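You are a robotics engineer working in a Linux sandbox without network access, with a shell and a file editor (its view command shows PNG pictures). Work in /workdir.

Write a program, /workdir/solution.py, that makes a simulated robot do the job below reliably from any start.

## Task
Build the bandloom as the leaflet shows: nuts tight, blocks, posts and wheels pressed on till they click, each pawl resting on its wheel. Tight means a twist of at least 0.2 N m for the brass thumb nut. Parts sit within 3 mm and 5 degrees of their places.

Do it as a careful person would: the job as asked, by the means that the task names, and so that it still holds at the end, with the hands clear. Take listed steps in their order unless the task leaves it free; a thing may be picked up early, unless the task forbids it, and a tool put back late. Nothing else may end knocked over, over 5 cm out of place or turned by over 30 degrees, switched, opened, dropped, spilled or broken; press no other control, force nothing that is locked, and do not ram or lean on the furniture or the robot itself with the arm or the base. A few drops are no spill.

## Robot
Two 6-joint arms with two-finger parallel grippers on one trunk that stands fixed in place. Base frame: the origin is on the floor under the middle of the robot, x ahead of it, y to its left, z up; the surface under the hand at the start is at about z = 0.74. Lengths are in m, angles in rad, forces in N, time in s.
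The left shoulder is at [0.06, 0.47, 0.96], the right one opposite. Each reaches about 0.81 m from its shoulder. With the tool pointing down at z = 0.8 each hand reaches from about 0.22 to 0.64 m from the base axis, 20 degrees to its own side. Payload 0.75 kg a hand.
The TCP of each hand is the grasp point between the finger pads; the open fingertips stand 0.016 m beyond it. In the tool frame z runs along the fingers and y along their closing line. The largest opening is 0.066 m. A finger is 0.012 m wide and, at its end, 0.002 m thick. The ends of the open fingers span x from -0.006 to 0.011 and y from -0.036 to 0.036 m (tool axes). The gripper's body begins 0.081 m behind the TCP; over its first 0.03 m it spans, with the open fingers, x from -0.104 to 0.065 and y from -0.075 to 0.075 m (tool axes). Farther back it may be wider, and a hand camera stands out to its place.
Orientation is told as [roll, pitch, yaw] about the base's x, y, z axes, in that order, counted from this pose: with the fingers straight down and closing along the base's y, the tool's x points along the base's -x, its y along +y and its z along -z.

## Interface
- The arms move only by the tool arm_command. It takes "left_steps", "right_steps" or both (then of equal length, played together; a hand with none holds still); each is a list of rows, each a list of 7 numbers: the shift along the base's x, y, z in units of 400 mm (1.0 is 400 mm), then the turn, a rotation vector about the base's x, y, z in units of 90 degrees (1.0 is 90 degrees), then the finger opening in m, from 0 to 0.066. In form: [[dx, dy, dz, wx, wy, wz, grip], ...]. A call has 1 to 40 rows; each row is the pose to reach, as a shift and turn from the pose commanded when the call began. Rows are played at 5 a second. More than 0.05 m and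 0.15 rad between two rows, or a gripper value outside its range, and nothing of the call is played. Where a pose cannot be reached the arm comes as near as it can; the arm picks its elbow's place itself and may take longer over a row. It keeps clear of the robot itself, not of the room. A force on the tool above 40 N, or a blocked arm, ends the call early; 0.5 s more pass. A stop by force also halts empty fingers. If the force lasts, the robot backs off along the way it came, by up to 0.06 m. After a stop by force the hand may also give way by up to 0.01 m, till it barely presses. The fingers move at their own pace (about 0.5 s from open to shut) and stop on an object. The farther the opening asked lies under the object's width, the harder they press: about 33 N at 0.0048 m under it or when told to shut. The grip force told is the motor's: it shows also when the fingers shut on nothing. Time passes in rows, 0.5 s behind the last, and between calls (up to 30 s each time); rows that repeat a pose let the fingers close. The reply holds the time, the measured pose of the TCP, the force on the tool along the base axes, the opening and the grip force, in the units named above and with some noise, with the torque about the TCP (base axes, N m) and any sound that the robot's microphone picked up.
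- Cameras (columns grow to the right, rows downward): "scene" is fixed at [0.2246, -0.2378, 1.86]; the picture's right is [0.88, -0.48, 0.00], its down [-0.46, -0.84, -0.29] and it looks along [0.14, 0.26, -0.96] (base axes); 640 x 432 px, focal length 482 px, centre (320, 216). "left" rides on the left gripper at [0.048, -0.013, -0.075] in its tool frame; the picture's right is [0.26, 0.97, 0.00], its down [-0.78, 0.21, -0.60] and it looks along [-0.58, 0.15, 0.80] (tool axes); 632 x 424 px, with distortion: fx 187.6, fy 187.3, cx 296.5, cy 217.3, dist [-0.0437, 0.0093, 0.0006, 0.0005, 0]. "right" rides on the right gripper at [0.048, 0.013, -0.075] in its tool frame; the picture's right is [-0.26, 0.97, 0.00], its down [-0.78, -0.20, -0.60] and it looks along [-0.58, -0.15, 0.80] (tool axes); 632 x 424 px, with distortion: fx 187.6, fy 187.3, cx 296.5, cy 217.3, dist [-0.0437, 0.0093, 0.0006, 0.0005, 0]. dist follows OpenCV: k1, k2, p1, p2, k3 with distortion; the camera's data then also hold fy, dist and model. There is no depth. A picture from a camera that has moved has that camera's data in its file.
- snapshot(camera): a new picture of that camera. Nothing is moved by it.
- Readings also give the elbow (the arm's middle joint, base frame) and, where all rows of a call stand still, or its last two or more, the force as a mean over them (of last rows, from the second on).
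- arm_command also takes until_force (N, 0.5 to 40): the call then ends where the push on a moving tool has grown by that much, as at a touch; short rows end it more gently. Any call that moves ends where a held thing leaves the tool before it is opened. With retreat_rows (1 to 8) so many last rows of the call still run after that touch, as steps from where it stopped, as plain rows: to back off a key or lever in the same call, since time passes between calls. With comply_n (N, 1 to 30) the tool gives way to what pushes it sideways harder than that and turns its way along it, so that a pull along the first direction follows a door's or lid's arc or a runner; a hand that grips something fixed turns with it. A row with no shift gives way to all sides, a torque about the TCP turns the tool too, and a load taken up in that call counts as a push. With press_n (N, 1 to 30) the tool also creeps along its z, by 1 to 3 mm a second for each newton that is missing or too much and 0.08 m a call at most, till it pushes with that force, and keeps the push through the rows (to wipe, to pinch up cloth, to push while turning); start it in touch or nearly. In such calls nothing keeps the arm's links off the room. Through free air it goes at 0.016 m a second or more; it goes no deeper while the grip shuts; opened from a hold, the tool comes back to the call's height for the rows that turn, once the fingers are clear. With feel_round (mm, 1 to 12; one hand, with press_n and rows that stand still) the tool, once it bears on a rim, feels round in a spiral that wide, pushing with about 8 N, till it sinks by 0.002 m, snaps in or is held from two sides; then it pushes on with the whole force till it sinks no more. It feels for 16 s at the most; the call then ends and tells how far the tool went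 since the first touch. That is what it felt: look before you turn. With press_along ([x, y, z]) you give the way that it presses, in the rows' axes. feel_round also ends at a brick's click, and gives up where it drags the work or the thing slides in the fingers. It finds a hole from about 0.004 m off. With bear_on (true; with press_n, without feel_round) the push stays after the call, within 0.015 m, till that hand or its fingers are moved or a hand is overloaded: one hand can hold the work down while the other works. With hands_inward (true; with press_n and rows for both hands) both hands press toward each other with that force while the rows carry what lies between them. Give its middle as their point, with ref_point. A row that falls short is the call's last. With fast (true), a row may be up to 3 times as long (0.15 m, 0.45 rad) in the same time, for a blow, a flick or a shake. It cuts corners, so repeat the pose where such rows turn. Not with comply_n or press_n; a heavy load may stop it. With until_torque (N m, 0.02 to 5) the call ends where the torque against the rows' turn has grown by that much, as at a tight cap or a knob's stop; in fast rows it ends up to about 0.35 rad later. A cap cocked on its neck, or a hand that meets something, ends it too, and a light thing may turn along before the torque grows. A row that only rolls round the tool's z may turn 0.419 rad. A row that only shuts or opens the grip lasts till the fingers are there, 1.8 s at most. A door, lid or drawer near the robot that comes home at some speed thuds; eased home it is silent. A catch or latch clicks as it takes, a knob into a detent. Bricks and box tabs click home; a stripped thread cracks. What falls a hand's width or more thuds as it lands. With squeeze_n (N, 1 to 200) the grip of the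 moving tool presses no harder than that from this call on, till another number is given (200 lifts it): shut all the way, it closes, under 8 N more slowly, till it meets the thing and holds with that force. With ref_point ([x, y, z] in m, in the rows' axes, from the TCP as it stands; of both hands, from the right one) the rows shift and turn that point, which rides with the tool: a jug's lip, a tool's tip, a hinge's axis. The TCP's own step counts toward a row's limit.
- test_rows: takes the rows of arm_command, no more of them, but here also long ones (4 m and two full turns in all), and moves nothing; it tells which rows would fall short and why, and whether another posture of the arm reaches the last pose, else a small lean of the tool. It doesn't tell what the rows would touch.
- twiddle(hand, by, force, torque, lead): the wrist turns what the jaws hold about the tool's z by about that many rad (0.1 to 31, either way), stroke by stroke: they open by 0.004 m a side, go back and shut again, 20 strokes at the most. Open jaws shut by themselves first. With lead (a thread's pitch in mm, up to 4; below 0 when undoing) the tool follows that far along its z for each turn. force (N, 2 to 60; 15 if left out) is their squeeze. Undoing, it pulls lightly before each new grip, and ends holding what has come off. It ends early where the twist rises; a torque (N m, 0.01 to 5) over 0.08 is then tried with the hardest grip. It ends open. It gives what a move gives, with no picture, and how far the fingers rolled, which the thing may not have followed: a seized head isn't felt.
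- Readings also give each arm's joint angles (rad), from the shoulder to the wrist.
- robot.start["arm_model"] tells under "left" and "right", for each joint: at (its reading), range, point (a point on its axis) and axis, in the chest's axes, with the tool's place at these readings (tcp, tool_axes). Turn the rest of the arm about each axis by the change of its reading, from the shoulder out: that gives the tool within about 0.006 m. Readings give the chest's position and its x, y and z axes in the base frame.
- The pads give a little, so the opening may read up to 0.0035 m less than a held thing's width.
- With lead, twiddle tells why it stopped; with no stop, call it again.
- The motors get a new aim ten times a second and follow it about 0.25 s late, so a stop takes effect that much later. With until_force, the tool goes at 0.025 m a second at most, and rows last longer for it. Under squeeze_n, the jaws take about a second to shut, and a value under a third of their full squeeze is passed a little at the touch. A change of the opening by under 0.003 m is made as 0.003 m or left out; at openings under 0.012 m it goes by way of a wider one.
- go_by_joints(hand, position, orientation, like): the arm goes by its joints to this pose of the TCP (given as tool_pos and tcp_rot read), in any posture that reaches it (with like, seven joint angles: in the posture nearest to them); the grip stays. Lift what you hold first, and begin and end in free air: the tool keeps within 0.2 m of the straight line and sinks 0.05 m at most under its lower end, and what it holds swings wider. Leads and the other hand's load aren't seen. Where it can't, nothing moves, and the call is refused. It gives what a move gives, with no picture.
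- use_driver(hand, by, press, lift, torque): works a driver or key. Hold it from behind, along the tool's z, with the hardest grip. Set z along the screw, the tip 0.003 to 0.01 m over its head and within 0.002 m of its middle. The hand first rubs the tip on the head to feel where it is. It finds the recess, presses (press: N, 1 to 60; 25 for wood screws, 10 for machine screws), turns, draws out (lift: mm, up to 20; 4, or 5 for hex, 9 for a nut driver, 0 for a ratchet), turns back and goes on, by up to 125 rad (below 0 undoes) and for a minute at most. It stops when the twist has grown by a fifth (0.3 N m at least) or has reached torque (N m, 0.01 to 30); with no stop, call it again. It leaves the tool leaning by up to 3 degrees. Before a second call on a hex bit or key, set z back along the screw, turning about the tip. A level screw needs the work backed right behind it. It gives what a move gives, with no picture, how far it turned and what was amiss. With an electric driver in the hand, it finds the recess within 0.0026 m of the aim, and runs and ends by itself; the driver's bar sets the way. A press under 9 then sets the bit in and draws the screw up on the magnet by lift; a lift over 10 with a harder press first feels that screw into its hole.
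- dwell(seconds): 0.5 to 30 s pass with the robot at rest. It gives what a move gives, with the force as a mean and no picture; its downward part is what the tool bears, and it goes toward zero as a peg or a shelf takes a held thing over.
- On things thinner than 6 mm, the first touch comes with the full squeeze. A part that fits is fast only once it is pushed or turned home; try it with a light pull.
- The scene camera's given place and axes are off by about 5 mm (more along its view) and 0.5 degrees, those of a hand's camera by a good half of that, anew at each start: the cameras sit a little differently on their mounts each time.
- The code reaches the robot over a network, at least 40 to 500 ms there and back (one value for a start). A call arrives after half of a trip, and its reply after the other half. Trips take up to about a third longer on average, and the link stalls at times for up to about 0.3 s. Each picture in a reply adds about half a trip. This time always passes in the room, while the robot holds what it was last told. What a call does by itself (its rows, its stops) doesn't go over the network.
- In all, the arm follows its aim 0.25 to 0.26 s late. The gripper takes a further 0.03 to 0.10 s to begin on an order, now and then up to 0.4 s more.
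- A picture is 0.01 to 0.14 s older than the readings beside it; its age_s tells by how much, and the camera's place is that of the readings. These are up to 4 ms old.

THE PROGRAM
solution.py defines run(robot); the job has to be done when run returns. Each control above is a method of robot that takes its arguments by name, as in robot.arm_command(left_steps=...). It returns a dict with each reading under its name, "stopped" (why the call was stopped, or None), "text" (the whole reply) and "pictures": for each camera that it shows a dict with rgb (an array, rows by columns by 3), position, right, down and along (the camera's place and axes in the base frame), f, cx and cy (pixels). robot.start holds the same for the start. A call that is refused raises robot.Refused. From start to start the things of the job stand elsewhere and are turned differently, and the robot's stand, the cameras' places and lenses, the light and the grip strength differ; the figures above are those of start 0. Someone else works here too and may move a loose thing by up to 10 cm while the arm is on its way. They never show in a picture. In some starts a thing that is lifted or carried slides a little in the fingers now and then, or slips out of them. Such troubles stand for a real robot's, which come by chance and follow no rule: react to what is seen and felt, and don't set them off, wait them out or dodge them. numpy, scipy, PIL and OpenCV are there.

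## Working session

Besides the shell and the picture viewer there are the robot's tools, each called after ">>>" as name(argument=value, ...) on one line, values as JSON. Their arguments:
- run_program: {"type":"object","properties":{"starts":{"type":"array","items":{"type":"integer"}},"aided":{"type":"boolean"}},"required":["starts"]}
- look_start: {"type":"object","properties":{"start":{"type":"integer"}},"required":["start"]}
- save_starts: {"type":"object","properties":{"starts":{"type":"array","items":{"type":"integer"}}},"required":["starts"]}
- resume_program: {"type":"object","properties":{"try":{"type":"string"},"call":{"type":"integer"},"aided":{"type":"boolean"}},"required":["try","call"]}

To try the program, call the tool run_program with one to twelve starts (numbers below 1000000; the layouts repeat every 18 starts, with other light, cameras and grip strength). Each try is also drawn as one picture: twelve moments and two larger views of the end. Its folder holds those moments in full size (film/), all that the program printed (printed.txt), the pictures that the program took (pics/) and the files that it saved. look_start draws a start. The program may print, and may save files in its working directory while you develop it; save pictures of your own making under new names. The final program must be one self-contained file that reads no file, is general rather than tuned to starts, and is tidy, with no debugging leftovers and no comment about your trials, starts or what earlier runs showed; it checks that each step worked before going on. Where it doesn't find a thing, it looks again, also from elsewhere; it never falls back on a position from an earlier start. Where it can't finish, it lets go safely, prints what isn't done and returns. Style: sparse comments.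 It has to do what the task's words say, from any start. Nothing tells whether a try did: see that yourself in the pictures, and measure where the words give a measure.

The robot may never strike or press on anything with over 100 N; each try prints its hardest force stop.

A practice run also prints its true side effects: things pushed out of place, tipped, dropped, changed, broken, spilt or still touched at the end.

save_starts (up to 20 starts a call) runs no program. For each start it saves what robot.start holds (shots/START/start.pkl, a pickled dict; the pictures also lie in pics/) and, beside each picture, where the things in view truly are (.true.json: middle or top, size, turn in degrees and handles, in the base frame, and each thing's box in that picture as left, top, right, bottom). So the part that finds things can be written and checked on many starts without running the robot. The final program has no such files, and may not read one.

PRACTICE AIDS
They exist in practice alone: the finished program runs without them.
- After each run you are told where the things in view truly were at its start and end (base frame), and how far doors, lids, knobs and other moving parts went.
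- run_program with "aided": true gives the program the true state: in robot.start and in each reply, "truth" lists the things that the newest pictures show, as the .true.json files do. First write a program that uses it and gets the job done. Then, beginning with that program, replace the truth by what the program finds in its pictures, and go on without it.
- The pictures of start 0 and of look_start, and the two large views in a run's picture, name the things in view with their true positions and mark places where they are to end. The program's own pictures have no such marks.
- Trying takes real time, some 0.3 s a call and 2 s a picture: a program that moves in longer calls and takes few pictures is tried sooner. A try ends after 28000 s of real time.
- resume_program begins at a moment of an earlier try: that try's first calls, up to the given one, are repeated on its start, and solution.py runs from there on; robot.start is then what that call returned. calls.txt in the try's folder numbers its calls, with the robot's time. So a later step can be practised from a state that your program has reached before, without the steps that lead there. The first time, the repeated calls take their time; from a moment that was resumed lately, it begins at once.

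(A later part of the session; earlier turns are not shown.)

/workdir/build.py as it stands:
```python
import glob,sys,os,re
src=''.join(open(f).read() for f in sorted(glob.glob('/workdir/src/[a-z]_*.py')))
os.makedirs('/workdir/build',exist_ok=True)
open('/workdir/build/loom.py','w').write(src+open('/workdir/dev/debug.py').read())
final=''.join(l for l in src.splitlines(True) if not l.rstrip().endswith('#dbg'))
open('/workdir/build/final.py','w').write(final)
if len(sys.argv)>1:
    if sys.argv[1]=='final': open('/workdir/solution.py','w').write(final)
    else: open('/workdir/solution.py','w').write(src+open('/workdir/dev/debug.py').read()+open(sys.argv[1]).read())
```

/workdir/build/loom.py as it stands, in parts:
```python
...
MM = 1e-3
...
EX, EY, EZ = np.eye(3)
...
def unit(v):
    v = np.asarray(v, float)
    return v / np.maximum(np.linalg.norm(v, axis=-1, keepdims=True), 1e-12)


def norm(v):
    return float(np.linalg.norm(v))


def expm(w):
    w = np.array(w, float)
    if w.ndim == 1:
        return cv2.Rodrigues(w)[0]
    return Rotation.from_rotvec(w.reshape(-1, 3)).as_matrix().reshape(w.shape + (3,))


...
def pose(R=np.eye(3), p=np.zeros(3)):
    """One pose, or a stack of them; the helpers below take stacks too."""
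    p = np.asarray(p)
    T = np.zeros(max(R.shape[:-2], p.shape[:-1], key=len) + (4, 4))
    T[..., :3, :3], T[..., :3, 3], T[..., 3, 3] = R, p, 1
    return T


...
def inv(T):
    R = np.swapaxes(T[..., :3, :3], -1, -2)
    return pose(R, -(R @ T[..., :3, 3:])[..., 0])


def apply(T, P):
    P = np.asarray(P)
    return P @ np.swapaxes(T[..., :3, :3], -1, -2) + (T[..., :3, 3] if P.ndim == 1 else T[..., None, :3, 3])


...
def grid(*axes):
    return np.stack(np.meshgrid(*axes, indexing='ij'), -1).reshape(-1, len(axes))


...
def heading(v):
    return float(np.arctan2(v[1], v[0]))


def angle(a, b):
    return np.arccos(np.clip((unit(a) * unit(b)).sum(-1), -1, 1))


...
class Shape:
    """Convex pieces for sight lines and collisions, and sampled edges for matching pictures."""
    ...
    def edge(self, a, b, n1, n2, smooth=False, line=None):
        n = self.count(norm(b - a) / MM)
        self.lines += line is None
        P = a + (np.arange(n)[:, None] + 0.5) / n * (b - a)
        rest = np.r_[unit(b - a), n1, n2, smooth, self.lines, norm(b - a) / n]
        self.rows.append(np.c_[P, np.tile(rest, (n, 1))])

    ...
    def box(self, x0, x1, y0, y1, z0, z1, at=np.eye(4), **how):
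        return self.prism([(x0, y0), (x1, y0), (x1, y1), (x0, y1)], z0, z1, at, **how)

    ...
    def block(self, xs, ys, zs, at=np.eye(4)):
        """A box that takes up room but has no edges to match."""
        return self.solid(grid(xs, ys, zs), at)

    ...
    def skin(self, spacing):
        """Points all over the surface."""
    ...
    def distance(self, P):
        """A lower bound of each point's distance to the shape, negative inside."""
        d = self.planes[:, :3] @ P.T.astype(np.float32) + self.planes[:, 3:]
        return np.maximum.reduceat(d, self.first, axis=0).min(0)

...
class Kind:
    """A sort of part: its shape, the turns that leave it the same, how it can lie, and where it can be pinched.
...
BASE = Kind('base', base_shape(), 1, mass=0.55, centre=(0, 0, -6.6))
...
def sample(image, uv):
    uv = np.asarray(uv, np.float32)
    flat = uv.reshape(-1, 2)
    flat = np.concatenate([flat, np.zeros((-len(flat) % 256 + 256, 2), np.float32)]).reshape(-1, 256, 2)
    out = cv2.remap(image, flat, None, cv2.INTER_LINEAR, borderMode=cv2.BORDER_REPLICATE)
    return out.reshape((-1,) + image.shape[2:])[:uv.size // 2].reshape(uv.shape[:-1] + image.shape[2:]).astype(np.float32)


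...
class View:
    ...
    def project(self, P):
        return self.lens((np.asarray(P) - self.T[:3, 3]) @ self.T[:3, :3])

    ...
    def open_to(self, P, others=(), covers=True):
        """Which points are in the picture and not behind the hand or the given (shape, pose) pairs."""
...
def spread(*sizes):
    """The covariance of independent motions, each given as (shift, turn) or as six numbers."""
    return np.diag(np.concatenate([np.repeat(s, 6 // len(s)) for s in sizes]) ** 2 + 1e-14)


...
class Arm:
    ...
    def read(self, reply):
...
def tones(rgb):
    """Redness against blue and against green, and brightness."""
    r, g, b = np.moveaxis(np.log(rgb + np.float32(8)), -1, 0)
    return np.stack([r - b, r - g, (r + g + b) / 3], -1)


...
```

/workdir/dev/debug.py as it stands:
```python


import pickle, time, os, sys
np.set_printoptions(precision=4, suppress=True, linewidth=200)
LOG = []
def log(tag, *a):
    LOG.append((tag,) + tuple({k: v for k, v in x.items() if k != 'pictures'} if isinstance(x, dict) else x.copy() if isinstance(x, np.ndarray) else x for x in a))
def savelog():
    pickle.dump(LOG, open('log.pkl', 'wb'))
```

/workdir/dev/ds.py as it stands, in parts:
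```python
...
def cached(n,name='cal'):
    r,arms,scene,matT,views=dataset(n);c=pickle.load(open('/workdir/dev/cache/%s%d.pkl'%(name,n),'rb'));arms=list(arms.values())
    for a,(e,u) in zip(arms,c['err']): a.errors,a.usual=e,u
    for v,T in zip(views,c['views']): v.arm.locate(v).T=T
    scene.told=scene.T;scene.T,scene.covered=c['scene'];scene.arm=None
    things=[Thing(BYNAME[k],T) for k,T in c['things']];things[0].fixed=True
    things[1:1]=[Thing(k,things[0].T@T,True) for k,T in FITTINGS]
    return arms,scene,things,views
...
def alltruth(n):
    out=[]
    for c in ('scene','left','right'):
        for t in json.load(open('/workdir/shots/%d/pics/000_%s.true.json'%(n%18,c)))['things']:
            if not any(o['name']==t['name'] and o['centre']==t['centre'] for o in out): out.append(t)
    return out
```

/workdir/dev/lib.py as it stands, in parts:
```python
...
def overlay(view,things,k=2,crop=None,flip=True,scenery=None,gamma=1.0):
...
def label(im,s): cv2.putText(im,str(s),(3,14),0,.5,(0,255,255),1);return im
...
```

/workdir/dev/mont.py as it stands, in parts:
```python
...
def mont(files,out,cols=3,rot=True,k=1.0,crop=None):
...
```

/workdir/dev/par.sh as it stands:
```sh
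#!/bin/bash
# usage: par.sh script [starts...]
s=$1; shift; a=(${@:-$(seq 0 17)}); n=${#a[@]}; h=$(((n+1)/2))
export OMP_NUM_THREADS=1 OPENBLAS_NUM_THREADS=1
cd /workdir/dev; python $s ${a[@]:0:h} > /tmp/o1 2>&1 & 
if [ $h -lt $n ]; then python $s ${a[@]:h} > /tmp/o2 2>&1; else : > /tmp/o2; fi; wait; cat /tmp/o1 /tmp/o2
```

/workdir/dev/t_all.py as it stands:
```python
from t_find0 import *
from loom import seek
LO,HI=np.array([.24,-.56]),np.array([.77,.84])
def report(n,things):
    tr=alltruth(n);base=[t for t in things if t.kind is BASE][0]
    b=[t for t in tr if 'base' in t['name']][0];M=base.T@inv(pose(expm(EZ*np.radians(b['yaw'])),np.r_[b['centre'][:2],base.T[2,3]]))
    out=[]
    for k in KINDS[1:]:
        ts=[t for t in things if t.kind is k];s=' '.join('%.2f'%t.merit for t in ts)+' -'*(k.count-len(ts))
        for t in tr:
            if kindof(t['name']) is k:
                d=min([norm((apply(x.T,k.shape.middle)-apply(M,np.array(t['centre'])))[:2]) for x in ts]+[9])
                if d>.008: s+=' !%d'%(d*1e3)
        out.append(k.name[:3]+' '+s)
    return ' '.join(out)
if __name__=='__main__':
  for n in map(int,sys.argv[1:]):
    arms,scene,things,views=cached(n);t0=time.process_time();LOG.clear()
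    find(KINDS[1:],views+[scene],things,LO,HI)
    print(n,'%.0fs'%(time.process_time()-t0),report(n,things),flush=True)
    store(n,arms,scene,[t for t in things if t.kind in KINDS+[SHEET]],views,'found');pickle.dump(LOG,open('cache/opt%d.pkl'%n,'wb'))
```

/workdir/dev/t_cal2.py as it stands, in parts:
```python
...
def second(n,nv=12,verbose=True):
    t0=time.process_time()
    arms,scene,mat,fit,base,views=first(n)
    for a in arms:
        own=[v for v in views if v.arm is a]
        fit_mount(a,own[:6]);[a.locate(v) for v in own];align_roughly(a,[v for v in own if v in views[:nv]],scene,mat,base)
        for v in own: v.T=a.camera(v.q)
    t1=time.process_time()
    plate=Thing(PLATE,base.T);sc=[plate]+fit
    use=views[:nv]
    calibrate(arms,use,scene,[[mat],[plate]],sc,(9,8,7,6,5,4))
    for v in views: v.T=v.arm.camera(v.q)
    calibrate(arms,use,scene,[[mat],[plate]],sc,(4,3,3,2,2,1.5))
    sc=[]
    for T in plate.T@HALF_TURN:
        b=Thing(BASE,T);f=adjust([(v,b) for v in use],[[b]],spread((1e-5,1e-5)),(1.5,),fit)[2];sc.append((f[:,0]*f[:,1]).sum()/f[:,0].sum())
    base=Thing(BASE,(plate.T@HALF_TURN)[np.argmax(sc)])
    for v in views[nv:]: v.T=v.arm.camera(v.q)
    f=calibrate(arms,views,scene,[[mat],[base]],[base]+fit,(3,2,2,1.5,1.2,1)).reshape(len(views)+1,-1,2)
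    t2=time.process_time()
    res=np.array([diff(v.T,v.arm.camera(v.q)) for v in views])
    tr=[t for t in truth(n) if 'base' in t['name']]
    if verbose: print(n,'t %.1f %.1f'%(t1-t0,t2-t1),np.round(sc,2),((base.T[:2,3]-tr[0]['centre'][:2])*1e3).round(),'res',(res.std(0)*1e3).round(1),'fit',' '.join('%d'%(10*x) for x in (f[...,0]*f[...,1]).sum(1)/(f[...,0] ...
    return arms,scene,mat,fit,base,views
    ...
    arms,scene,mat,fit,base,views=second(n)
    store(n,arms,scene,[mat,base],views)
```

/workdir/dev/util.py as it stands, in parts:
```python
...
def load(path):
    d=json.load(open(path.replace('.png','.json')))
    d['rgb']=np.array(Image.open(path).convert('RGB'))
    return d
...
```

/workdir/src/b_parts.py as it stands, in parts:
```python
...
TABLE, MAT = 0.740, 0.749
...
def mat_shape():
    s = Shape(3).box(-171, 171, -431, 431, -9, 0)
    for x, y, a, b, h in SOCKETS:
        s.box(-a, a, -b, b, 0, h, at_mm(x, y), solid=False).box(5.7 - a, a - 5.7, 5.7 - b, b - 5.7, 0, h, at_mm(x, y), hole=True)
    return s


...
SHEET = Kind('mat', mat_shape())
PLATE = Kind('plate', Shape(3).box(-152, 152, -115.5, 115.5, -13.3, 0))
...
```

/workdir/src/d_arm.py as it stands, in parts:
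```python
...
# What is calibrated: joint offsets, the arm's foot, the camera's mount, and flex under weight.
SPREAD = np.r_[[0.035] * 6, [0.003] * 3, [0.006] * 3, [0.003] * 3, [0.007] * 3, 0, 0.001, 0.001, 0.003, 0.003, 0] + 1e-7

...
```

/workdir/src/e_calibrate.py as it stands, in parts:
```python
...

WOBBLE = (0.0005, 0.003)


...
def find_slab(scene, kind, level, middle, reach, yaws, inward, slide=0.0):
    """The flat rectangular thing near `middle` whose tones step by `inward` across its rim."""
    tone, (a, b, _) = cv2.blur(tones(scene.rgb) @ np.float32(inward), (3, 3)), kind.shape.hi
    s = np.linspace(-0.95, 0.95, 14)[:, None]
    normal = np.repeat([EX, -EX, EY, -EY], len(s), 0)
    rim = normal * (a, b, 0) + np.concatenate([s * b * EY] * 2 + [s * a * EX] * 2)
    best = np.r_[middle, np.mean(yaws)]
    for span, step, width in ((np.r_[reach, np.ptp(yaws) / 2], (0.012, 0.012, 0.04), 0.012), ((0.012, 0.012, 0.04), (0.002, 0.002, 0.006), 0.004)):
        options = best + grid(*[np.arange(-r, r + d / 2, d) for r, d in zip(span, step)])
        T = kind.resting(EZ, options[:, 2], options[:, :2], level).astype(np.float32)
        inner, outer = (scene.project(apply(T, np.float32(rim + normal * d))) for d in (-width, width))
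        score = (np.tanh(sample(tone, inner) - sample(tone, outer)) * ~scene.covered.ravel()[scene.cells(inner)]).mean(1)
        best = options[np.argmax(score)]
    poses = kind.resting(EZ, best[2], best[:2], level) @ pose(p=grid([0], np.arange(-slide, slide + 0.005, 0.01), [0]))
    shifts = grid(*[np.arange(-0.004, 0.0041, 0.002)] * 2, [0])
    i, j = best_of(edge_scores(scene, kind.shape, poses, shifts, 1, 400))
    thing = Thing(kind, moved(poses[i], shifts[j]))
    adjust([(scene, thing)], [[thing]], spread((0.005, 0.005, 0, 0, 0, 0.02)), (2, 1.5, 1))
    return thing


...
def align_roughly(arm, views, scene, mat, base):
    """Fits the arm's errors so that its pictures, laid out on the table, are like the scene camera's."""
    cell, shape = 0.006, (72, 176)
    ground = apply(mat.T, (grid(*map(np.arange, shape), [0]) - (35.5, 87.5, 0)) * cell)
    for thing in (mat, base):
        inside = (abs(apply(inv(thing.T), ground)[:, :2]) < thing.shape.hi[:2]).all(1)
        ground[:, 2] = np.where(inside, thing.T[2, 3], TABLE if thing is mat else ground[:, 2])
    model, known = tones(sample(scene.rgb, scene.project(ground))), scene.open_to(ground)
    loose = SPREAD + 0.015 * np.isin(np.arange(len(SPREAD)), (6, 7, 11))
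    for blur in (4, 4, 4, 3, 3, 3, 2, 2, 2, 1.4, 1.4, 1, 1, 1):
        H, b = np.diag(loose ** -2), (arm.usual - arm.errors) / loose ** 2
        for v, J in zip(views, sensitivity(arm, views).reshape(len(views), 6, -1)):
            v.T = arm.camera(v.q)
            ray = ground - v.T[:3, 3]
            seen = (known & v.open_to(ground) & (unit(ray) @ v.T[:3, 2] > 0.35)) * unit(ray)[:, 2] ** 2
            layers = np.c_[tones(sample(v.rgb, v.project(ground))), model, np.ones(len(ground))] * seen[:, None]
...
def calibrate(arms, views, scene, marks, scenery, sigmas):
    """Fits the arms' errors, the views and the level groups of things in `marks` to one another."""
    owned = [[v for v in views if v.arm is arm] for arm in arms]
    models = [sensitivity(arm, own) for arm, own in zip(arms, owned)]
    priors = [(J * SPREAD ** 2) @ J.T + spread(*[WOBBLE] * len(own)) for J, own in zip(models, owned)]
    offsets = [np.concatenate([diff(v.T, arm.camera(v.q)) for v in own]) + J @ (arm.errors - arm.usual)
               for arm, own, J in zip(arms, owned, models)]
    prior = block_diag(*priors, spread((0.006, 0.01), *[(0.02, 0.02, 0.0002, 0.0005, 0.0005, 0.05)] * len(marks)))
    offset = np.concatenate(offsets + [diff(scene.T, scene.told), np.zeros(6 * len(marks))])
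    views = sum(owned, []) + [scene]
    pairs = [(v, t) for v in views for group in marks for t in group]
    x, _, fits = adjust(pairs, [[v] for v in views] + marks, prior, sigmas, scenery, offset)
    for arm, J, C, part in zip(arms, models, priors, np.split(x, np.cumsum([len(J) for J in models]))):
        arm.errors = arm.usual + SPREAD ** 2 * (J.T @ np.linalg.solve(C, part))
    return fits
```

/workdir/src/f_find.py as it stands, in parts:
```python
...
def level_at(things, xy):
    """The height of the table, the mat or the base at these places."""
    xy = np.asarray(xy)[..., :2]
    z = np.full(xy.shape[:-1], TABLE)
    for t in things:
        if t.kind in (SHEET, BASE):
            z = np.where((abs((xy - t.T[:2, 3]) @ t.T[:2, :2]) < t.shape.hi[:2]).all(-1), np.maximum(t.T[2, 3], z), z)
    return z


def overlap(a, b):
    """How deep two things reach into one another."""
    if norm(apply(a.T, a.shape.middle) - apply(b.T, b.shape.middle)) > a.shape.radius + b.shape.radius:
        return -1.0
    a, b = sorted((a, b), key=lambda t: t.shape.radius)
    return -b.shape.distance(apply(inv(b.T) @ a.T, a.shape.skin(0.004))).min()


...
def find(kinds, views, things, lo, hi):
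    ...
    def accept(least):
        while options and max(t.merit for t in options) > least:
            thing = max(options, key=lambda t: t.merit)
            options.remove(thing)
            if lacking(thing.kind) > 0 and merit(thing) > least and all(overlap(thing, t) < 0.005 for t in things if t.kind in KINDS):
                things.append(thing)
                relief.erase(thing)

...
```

View /tmp/a.png

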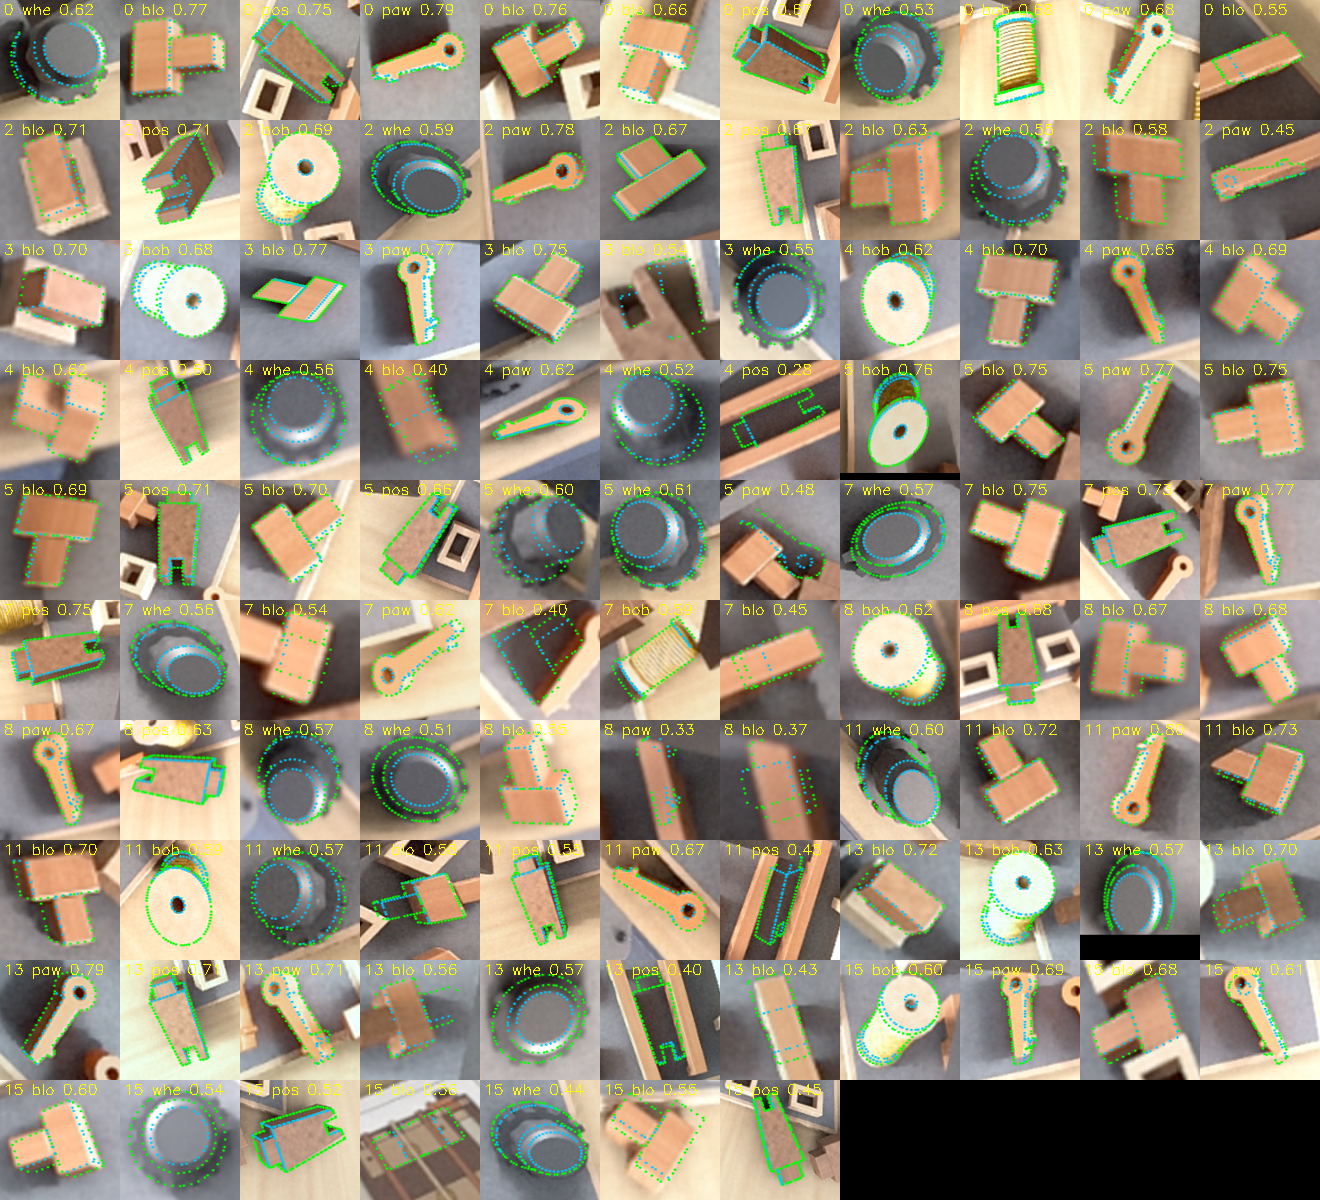

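```bash
cd /workdir; python - <<'EOF'
s=open('src/f_find.py').read()
s=s.replace("""    return -b.shape.distance(apply(inv(b.T) @ a.T, a.shape.skin(0.004))).min()""",
"""    P = np.r_[a.shape.skin(0.004), [h.mean(0) for h in a.shape.hulls]]
    return -b.shape.distance(apply(inv(b.T) @ a.T, P)).min()""")
s=s.replace("all(overlap(thing, t) < 0.005 for","all(overlap(thing, t) < 0.004 for")
open('src/f_find.py','w').write(s)
EOF
python build.py; cd dev; cat > t_opt.py <<'EOF'
from t_all import *
names=sys.argv[1].split(',')
for n in map(int,sys.argv[2:]):
    arms,scene,things,views=cached(n,'found');tr=alltruth(n);base=[t for t in things if t.kind is BASE][0]
    b=[t for t in tr if 'base' in t['name']][0];M=base.T@inv(pose(expm(EZ*np.radians(b['yaw'])),np.r_[b['centre'][:2],base.T[2,3]]))
    print(n,[(t['name'][:5],apply(M,np.array(t['centre'])).round(3).tolist(),t['yaw'],t['tilt']) for t in tr if any(w in t['name'] for w in names)])
    L=[l for l in pickle.load(open('cache/opt%d.pkl'%n,'rb')) if l[0]=='option' and any(w in l[1] for w in names)]
    for _,k,T,f,s,m in sorted(L,key=lambda l:-l[3]-l[4])[:6]: print('   ',k[:5],apply(T,BYNAME[k].shape.middle).round(3),round(np.degrees(heading(T[:3,0]))),round(np.degrees(angle(T[:3,2],EZ))),'%.2f %.2f %.2f'%(f,s,m))
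EOF
python t_opt.py side 4 6 10 12 16 17
```

```text
4 [('eared', [0.539, 0.575, 0.793], -14.0, 0), ('plain', [0.493, 0.424, 0.786], 180.0, 0)]
    plain [0.492 0.424 0.783] 180 1 0.62 0.21 0.77
    plain [0.492 0.424 0.783] 180 1 0.62 0.21 0.77
    eared [0.537 0.574 0.789] -14 1 0.57 0.17 0.66
    eared [0.537 0.574 0.789] -14 1 0.57 0.17 0.66
    eared [0.537 0.574 0.789] -14 1 0.57 0.17 0.66
    plain [0.539 0.583 0.782] -14 2 0.56 0.12 0.58
6 [('eared', [0.422, 0.661, 0.791], -18.0, 6), ('plain', [0.484, 0.474, 0.786], -180.0, 0)]
    plain [0.485 0.475 0.776] 179 1 0.50 0.18 0.42
    plain [0.484 0.476 0.777] -180 1 0.50 0.16 0.43
    plain [0.484 0.476 0.777] -180 1 0.50 0.16 0.43
    plain [0.427 0.671 0.771] -18 7 0.47 0.14 0.35
    plain [0.427 0.671 0.772] -18 8 0.46 0.14 0.34
    plain [0.427 0.671 0.772] -18 8 0.46 0.14 0.34
10 [('eared', [0.497, 0.587, 0.792], 180.0, 0), ('plain', [0.496, 0.473, 0.786], 180.0, 0)]
    plain [0.496 0.474 0.785] 180 0 0.57 0.25 0.83
    eared [0.497 0.594 0.793] -179 0 0.49 0.17 0.65
    eared [0.497 0.594 0.793] -179 0 0.49 0.17 0.65
    eared [0.497 0.484 0.79 ] -180 1 0.48 0.16 0.58
    plain [0.497 0.584 0.784] -179 1 0.43 0.19 0.50
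    eared [0.497 0.594 0.793] -179 0 0.43 0.18 0.61
12 [('eared', [0.533, 0.652, 0.79], -25.0, 5), ('plain', [0.486, 0.46, 0.786], -180.0, 0)]
    plain [0.484 0.457 0.782] -180 1 0.53 0.26 0.68
    plain [0.484 0.457 0.782] -180 1 0.53 0.26 0.68
    plain [0.484 0.457 0.782] -180 1 0.53 0.26 0.68
    plain [0.484 0.457 0.782] -180 1 0.53 0.25 0.69
    plain [0.484 0.457 0.782] -180 1 0.53 0.25 0.69
    plain [0.484 0.457 0.782] -180 1 0.53 0.25 0.69
16 [('eared', [0.546, 0.641, 0.793], 167.0, 10), ('plain', [0.498, 0.474, 0.785], -180.0, 0)]
    plain [0.497 0.475 0.785] 179 1 0.73 0.25 0.97
    plain [0.501 0.475 0.785] 180 1 0.58 0.23 0.79
    eared [0.497 0.484 0.792] 179 0 0.63 0.18 0.81
    eared [0.495 0.484 0.793] 179 1 0.61 0.16 0.77
    plain [0.458 0.475 0.785] 179 0 0.38 0.17 0.55
    eared [0.458 0.485 0.79 ] 180 1 0.34 0.15 0.43
17 [('eared', [0.48, 0.656, 0.791], 17.0, 7), ('plain', [0.486, 0.477, 0.785], -180.0, 0)]
    plain [0.485 0.477 0.784] -180 1 0.63 0.22 0.84
    eared [0.485 0.486 0.791] -180 1 0.55 0.14 0.68
    plain [0.485 0.527 0.784] 0 1 0.44 0.13 0.57
    eared [0.481 0.653 0.788] 16 10 0.41 0.12 0.44
    eared [0.481 0.653 0.788] 16 10 0.41 0.12 0.44
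    plain [0.525 0.477 0.783] 180 1 0.39 0.10 0.43
```

```bash
cd /workdir/dev; python - <<'EOF'
from t_all import *
ims=[]
for n in (0,6,10):
    arms,scene,things,views=cached(n,'found');mat=things[0]
    for p in ((-171,431,0),(171,431,0),(-171,-431,0),(-171,100,0)):
        P=apply(mat.T,np.array(p)*MM)
        vs=[v for v in views if v.open_to(P[None],[t.solid for t in things[1:]])[0] and unit(P-v.T[:3,3])@v.T[:3,2]>.55]
        vs.sort(key=lambda v:norm(v.T[:3,3]-P))
        for v in (vs+views)[:2]:
            c=v.project(P);ims.append(label(overlay(v,[mat],3,(c[0]-36,c[1]-36,c[0]+36,c[1]+36),scenery=things,gamma=.8),'%d %s'%(n,p[:2])))
mont([cv2.resize(i,(216,216)) for i in ims],'/tmp/a.png',8)
EOF
```

```text
(no output)
```

View /tmp/a.png

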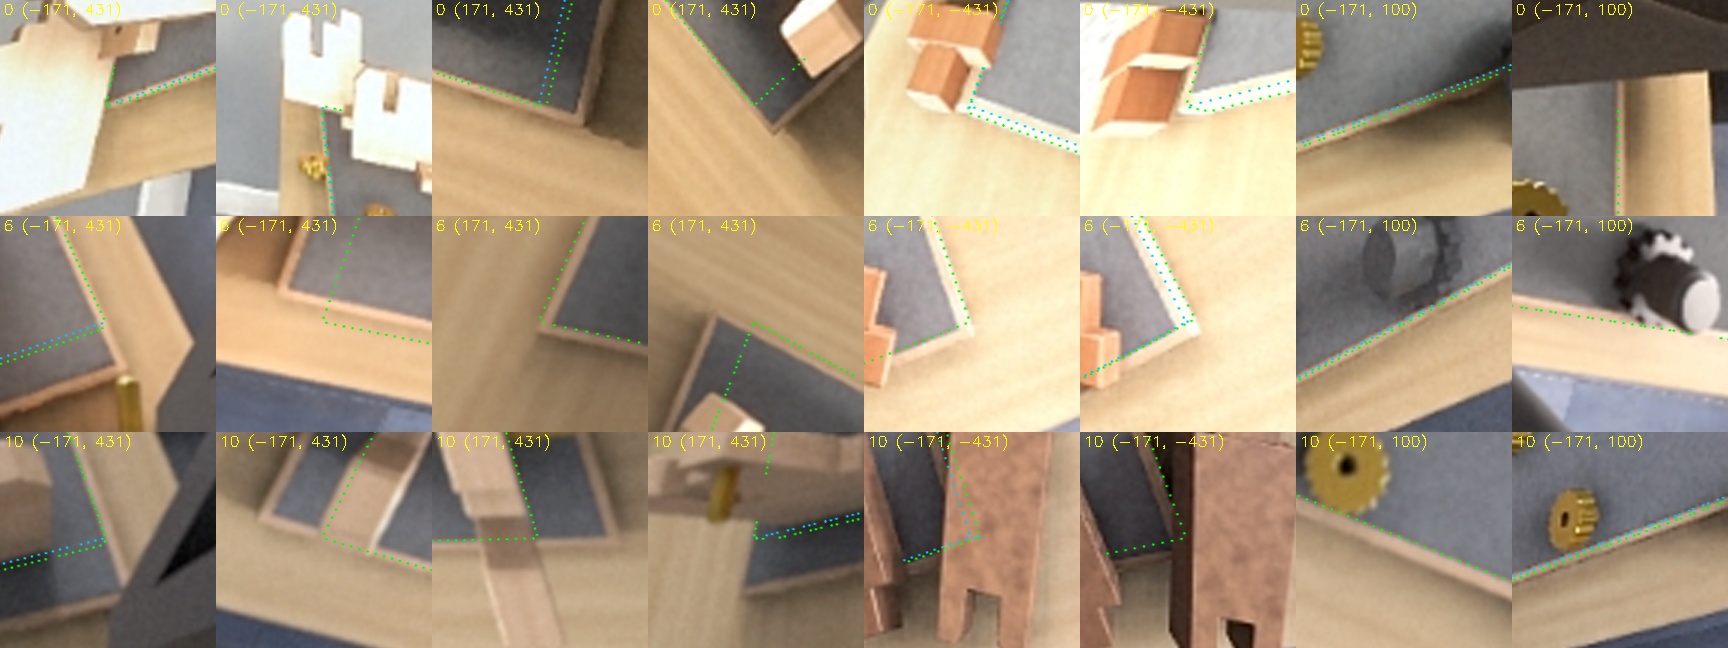

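```bash
cd /workdir/dev; python - <<'EOF'
from t_all import *
ims=[]
for n in range(18):
    arms,scene,things,views=cached(n,'found');mat=things[0]
    G=apply(mat.T,(grid(np.arange(200,-200,-2.),np.arange(520,380,-2.),[0]))*MM).reshape(200,70,3)
    G2=apply(mat.T,(grid(np.arange(200,-200,-2.),np.arange(-400,-460,-2.),[0]))*MM).reshape(200,30,3)
    im=np.concatenate([sample(scene.rgb,scene.project(g)) for g in (G,G2)],1)[...,::-1].astype(np.uint8)
    im=cv2.resize(im,None,fx=1.6,fy=1.6,interpolation=cv2.INTER_CUBIC)
    for y in (431,460): x=int((520-y)/2*1.6);im[::6,x]=(0,255,0)
    im[::6,int((70+31/2)*1.6)]=(0,255,0)
    ims.append(label(im,n))
mont(ims,'/tmp/a.png',9)
EOF
```

```text
(no output)
```

View /tmp/a.png

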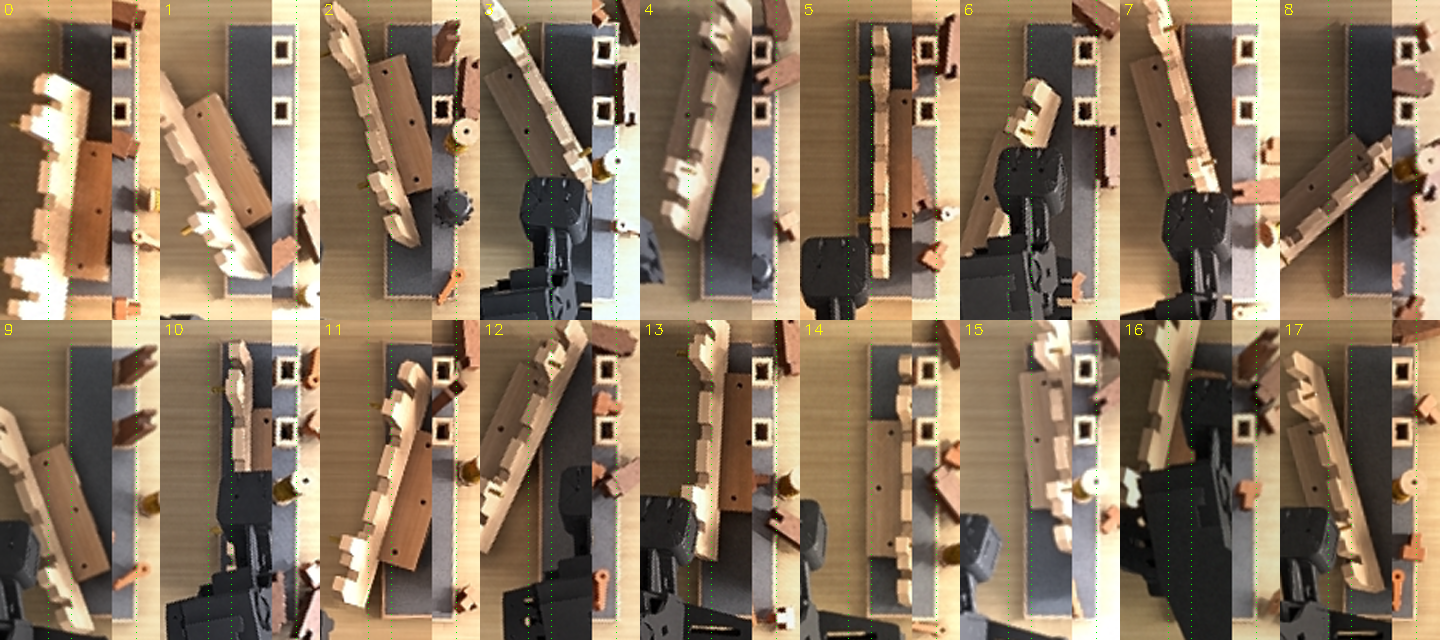

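```bash
cd /workdir/dev; cat > t_mat.py <<'EOF'
from t_all import *
def line(a,b):
    s=Shape(3);s.edge(np.array(a)*MM,np.array(b)*MM,EZ,EZ);return Kind('l',s.block((0,1),(0,1),(-30,-29)))
def profile(n,a,b,d,z):
    out=0
    k=line(np.r_[a,z],np.r_[b,z]);tot=0
    P=apply(mat.T,k.shape.P);D=mat.T[:3,:3]@np.r_[d,0]
    for v in views:
        ok=v.open_to(P,[t.solid for t in things[1:]])&(unit(P-v.T[:3,3])@v.T[:3,2]>.5)&(np.linalg.norm(P-v.T[:3,3],axis=1)<.33)
        if ok.sum()<10: continue
        t=tones(sample(v.rgb,v.project(P[ok][:,None]+S[:,None]*MM*D)))[...,0].mean(0)
        g=np.gradient(t);i=np.argmax(g);out=out+1
        print('%d'%S[i],end=' ')
    print('|',end=' ')
S=np.arange(-15,40,1.)
for n in map(int,sys.argv[1:]):
    arms,scene,things,views=cached(n,'found');mat=things[0];print(n,end=': ')
    profile(n,(-160,431),(160,431),(0,1),0);profile(n,(-160,-431),(160,-431),(0,-1),0);profile(n,(-171,-400),(-171,400),(-1,0),0);profile(n,(171,-400),(171,400),(1,0),0);print()
EOF
./par.sh t_mat.py
```

```text
0: 13 14 14 | -4 1 0 1 3 4 3 | -2 0 -3 -1 0 -1 -2 -2 -1 4 -2 35 4 -1 -1 2 -1 2 | -2 -1 -1 -1 -3 -2 -1 -2 2 -2 -2 | 
1: 3 12 11 | -4 0 -3 1 -5 6 2 2 0 3 | -3 -3 -3 -3 35 -1 -2 -2 -2 0 -1 -2 0 -5 -1 -1 -1 4 -3 | -2 0 -1 -2 0 -4 -2 -2 -3 -3 -2 -2 | 
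2: 14 15 19 18 | -4 -4 -6 -4 -4 -4 -4 2 | -3 -4 -5 -3 -6 -3 -1 -1 -2 2 -1 -2 -1 -4 -2 -1 -1 | -1 -2 -5 -2 -1 -2 -1 -2 -1 -1 2 | 
3: 1 -1 -1 1 | -3 -5 3 -5 4 -4 6 -3 -4 | -4 -1 0 -2 -4 0 -1 0 -1 -4 -4 -3 -3 4 0 -1 | -1 -4 -7 -2 -2 -2 -1 -3 -1 | 
4: 16 7 13 10 | -5 -5 -4 -5 -4 5 -5 | -2 -1 0 -1 -3 -4 -1 -1 -2 -1 -2 -3 -3 -3 -1 -1 0 | -4 -3 0 -2 -2 -1 -2 -3 -2 -1 -2 -1 | 
5: 11 0 | -4 1 -4 2 1 5 0 2 | 2 -3 -3 0 -3 3 -1 -1 4 2 0 3 30 3 3 -2 3 | -2 -2 0 -3 -1 -2 -1 -2 -3 -2 -1 -2 | 
6: 0 5 18 15 | 2 -4 3 -4 -5 4 1 2 4 -4 | -1 -4 4 -5 -3 3 2 -2 3 -8 -4 -1 0 0 -15 | -3 -1 -4 -7 -1 -2 -2 -1 -7 -3 -3 -2 -1 -1 | 
7: 2 5 0 0 | -5 1 3 5 1 5 3 0 | 0 1 1 -2 4 -4 4 2 -4 3 0 32 4 3 5 | -1 -1 -5 -2 -2 -3 -2 -4 -1 -2 -2 -2 | 
8: 0 1 -1 0 | -11 -12 -10 -4 -5 5 -5 2 3 -5 -3 | -2 -5 2 -1 -4 2 -1 -2 2 -1 -4 -4 -1 -2 0 | -2 -5 -1 -6 0 -3 -3 -2 -3 -3 -2 1 -2 | 
9: 1 1 7 0 | -5 2 -3 2 1 5 6 -4 | 0 -7 -1 -5 -1 -1 -1 -1 0 -2 -2 -4 -4 -1 -1 0 -2 | -1 -1 -3 1 -2 -2 -2 0 -2 -3 -1 -1 | 
10: -10 22 18 22 | -2 -4 -5 -4 -5 -4 8 3 1 | -3 -1 -4 -2 0 -2 -2 -1 0 -3 -1 0 0 1 | -1 -1 -3 -1 -2 -2 -2 -2 -2 -3 -2 -2 -1 | 
11: 16 16 19 | 1 1 6 3 2 2 3 | -1 -3 -2 0 -3 0 -1 4 -1 2 4 -1 -1 -1 4 -1 0 | -2 -2 -1 -1 -2 -1 -2 -1 -2 -1 -3 -2 | 
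12: -1 -1 0 0 | 1 -5 3 1 6 10 9 7 3 -4 | -4 -2 -1 -6 3 2 -1 2 -1 -1 -6 0 0 2 | -1 -1 -4 -2 -1 -3 -3 -2 -2 | 
13: 15 13 13 12 | -5 0 1 -12 1 0 3 4 5 4 -4 | -4 0 -3 4 -2 -3 0 -1 0 -1 35 0 -1 0 | -1 -2 -1 -2 -1 -1 -2 -3 -2 -3 -2 -2 | 
14: -4 -4 -4 -1 1 | 1 1 1 5 4 1 6 | -3 -3 -5 -2 -4 -5 -1 2 -2 2 -5 -4 -4 0 -1 -1 0 -2 | -4 -1 -9 -4 -2 -1 -3 -1 -2 -4 -4 -3 | 
15: 0 0 -3 -4 0 | 4 2 0 0 2 0 4 -3 1 -3 | -2 1 -1 4 -2 -1 0 0 -1 -1 -2 0 1 -1 -4 1 -1 | 1 -8 -7 -6 0 -1 -5 -3 -1 -2 -2 2 | 
16: -11 14 | 3 5 -4 -3 10 -4 9 -4 1 6 -3 | -1 -4 -3 -3 -2 -3 -1 -3 -3 0 -3 0 | -1 -2 -1 -1 -1 0 -2 -1 -2 -2 | 
17: 9 1 11 11 | -5 3 -5 -6 1 7 4 1 7 | -4 -2 0 -1 -2 -1 -2 3 -1 -2 -5 -5 -1 -1 -1 | -1 -1 -4 -2 1 -2 -3 -3 -2 2 -2 | 
```

```bash
cd /workdir; python - <<'EOF'
s=open('src/b_parts.py').read()
s=s.replace("s = Shape(3).box(-171, 171, -431, 431, -9, 0)\n","s = Shape(3).box(-173, 173, -431.5, 452, -9, -0.5).box(-168.5, 168.5, -427, 447.5, -0.5, 0)\n")
open('src/b_parts.py','w').write(s)
s=open('src/d_arm.py').read()
s=s.replace("[0.003] * 3, [0.007] * 3, 0,","[0.0005] * 3, [0.002] * 3, 0,")
open('src/d_arm.py','w').write(s)
s=open('src/e_calibrate.py').read()
s=s.replace("""    tone, (a, b, _) = cv2.blur(tones(scene.rgb) @ np.float32(inward), (3, 3)), kind.shape.hi
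""","""    tone, (a, b, _) = cv2.blur(tones(scene.rgb) @ np.float32(inward), (3, 3)), kind.shape.hi - kind.shape.middle
""").replace("""    rim = normal * (a, b, 0) + np""","""    rim = kind.shape.middle + normal * (a, b, 0) + np""")
s=s.replace("""        inside = (abs(apply(inv(thing.T), ground)[:, :2]) < thing.shape.hi[:2]).all(1)
        ground[:, 2] = np.where(inside, thing.T[2, 3], TABLE if thing is mat else ground[:, 2])
""","XXX").replace("    for thing in (mat, base):\nXXX","    ground[:, 2] = level_at([mat, base], ground)\n")
s=s.replace('''    """Fits the arms' errors, the views and the level groups of things in `marks` to one another."""''','''    """Fits the arms' errors, the views and the things in `marks` to one another."""''')
s=s.replace("""spread((0.006, 0.01), *[(0.02, 0.02, 0.0002, 0.0005, 0.0005, 0.05)] * len(marks)))""","""spread((0.006, 0.01), *[FLAT if t.kind in (SHEET, PLATE, BASE) else (0.004, 0.05) for t in marks]))""")
s=s.replace("for group in marks for t in group]","for t in marks if t.kind in (SHEET, PLATE, BASE) or norm(t.centre - v.T[:3, 3]) < 0.15 + 2 * t.shape.radius or v is scene]")
s=s.replace("[[v] for v in views] + marks,","[[member] for member in views + marks],")
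s=s.replace("WOBBLE = (0.0005, 0.003)\n","WOBBLE, FLAT = (0.0005, 0.003), (0.02, 0.02, 0.0002, 0.0005, 0.0005, 0.05)\n")
open('src/e_calibrate.py','w').write(s)
s=open('src/f_find.py').read()
s=s.replace("""        if t.kind in (SHEET, BASE):
            z = np.where((abs((xy - t.T[:2, 3]) @ t.T[:2, :2]) < t.shape.hi[:2]).all(-1), np.maximum(t.T[2, 3], z), z)""",
"""        if t.kind in (SHEET, PLATE, BASE):
            p = (xy - t.T[:2, 3]) @ t.T[:2, :2]
            z = np.where(((p > t.shape.lo[:2]) & (p < t.shape.hi[:2])).all(-1), np.maximum(t.T[2, 3], z), z)""")
open('src/f_find.py','w').write(s)
s=open('dev/t_cal2.py').read()
s=s.replace("[[mat],[plate]]","[mat,plate]").replace("[[mat],[base]]","[mat,base]").replace(""",'fit',' '.join('%d'%(10*x) for x in (f[...,0]*f[...,1]).sum(1)/(f[...,0].sum(1)+1e-9)))""",")")
open('dev/t_cal2.py','w').write(s)
EOF
python build.py; dev/par.sh t_cal2.py;dev/par.sh t_all.py
```

```text
0 t 2.1 1.3 [0.56 0.7 ] [-1. -7.] res [0.6 0.7 0.6 4.  3.3 1.7]
1 t 2.1 1.3 [0.48 0.6 ] [ 6. -2.] res [0.5 0.8 0.6 4.6 2.8 2.8]
2 t 2.1 1.2 [0.55 0.68] [ 2. -1.] res [0.5 1.1 0.6 2.6 2.3 2.3]
3 t 2.1 1.2 [0.57 0.71] [-2. -1.] res [0.6 0.6 0.6 3.8 2.2 1.8]
4 t 2.1 1.2 [0.51 0.65] [-0. -4.] res [0.5 1.1 0.5 4.9 2.5 1.5]
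5 t 2.0 1.2 [0.55 0.7 ] [ 1. -7.] res [0.6 0.5 0.6 3.2 3.1 1.9]
6 t 1.9 1.2 [0.51 0.61] [-4.  4.] res [0.6 0.7 0.6 3.5 3.1 1.9]
7 t 2.0 1.2 [0.55 0.69] [ 5. -6.] res [0.5 0.6 0.6 2.6 3.  2.4]
8 t 2.0 1.2 [0.51 0.63] [-3. -5.] res [0.5 0.6 0.7 2.4 2.8 2.2]
9 t 2.2 1.3 [0.73 0.59] [ 4. -6.] res [0.5 0.6 0.4 1.9 2.3 2.1]
10 t 2.0 1.2 [0.54 0.67] [ 4. -1.] res [0.4 1.  0.7 4.6 2.5 2.3]
11 t 2.1 1.2 [0.53 0.66] [ 1. -1.] res [0.7 0.5 0.4 2.7 2.7 1.7]
12 t 2.1 1.2 [0.51 0.64] [-0. -4.] res [0.7 0.9 0.4 3.7 3.8 2.9]
13 t 2.0 1.2 [0.5  0.64] [-2. -4.] res [0.9 1.  0.6 4.6 3.3 2.1]
14 t 2.0 1.2 [0.53 0.68] [-2. -2.] res [0.5 0.9 0.6 3.9 2.9 2.3]
15 t 1.9 1.2 [0.54 0.66] [ 1. -2.] res [0.9 0.7 0.7 3.4 3.8 2.4]
16 t 1.9 1.2 [0.55 0.68] [ 5. -3.] res [0.4 0.5 0.8 3.8 3.1 1.9]
17 t 2.0 1.2 [0.57 0.69] [-2.  3.] res [0.6 0.7 0.7 3.4 2.3 1.9]
0 16s pla 0.73 ear 0.96 hed 0.74 bea 0.97 0.87 bra 1.15 1.11 pos 1.11 0.60 whe 0.87 - !300 bob 0.78 blo 1.11 1.08 1.00 0.71 nut 1.08 0.93 paw 1.06 0.82 !100
1 14s pla 0.97 ear 0.71 hed 0.65 bea 0.94 0.91 bra 1.20 1.12 pos 0.99 0.85 whe 0.72 0.82 bob  - !9000 blo 0.99 0.85 1.07 0.70 !53 nut 1.02 0.98 paw 1.07 1.05
2 11s pla 0.73 ear 0.81 hed 0.56 bea 0.93 0.92 bra 1.21 1.12 pos 0.94 0.92 whe 0.88 0.79 bob 0.99 blo 1.04 1.04 0.86 0.77 nut 0.86 0.74 paw 1.10 0.96
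3 10s pla 0.96 ear 0.83 hed 0.69 bea 0.96 0.90 bra 1.14 1.14 pos 1.08 0.83 whe 0.75 0.50 !237 bob 0.97 blo 1.07 1.11 1.07 0.53 nut 1.14 0.91 paw 1.06 0.74 !105
4 16s pla 0.86 ear 0.93 hed 0.84 bea 0.91 0.85 bra 1.12 1.01 pos 0.97 0.55 whe 0.76 0.66 bob 0.99 blo 1.08 0.99 0.71 0.84 !180 nut 1.12 0.98 paw 1.14 0.78
5 13s pla 0.99 ear 0.92 hed 0.81 bea 0.95 0.95 bra 1.20 1.06 pos 0.94 0.85 whe 0.81 0.74 bob 1.16 blo 1.11 1.10 1.03 0.73 nut 1.19 1.08 paw 1.11 0.87
6 12s pla 0.81 ear 0.73 hed 0.63 bea 0.97 0.96 bra 1.18 1.16 pos 0.98 0.80 whe 0.73 0.71 bob 1.07 blo 1.04 1.02 0.89 0.91 nut 1.20 1.16 paw 1.05 0.92
7 12s pla 0.99 ear 0.86 hed 0.89 bea 0.95 0.90 bra 1.18 1.13 pos 1.06 1.02 whe 0.80 0.75 bob 0.62 !623 blo 1.08 0.87 0.71 0.60 nut 1.18 0.97 paw 1.04 0.86
8 11s pla 0.98 ear 0.88 hed 0.83 bea 0.90 0.90 bra 1.11 1.10 pos 0.99 0.89 whe 0.77 0.80 bob 0.99 blo 1.01 0.97 0.79 0.60 nut 1.02 0.98 paw 0.99 0.87
9 11s pla 0.98 ear 0.72 !8 hed 0.86 bea 0.94 0.93 bra 1.16 1.13 pos 0.91 0.87 whe 0.80 0.67 bob 0.78 blo 0.99 0.99 0.98 0.89 nut 1.19 1.07 paw 1.10 0.88
10 10s pla 0.92 ear 0.83 hed 0.88 bea 0.96 0.94 bra 1.13 1.11 pos 1.07 0.95 whe 0.76 0.73 bob 1.12 blo 1.06 1.03 1.01 0.81 nut 1.16 1.06 paw 1.16 1.04
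11 14s pla 0.81 ear 0.81 hed 0.82 bea 0.94 0.93 bra 1.14 1.06 pos 0.73 0.66 whe 0.79 0.76 bob 0.77 blo 1.06 1.06 1.05 0.61 nut 1.12 0.94 paw 1.05 0.90
12 14s pla 0.80 ear 0.73 hed 0.88 bea 0.91 0.90 bra 1.18 1.09 pos 0.82 0.85 whe 0.76 0.73 bob 0.96 blo 1.13 1.03 1.03 0.97 nut 1.11 0.71 paw 1.06 0.96
13 16s pla 0.90 ear 0.93 hed 0.69 bea 0.87 0.86 bra 0.96 0.77 pos 0.97 - whe 0.76 0.76 bob 0.72 blo 1.00 0.96 0.85 0.71 nut 1.13 1.07 paw 1.04 1.00
14 9s pla 0.89 ear 0.85 hed 0.85 bea 0.95 0.94 bra 1.26 1.09 pos 1.01 0.92 whe 0.82 0.76 bob 0.82 blo 0.97 1.09 0.93 0.76 nut 1.22 1.07 paw 1.06 0.91
15 10s pla 0.95 ear 0.91 hed 0.77 bea 0.96 0.95 bra 1.17 1.14 pos 0.92 0.81 whe 0.81 0.73 bob 1.01 blo 1.01 0.95 0.71 0.71 nut 0.96 0.87 paw 1.04 1.04
16 13s pla 0.90 ear  - !9000 hed 0.84 bea 0.93 0.92 bra 1.20 1.15 pos 0.89 0.85 whe 0.72 0.60 !131 bob 0.78 blo 1.15 1.10 1.03 1.01 nut 1.14 0.98 paw 1.06 1.01
17 11s pla 0.87 ear 0.78 hed 0.79 bea 0.92 0.90 bra 1.20 1.13 pos 0.90 0.80 whe 0.87 0.75 bob 0.99 blo 1.03 1.11 0.93 0.67 nut 1.18 0.96 paw 1.10 1.09
```

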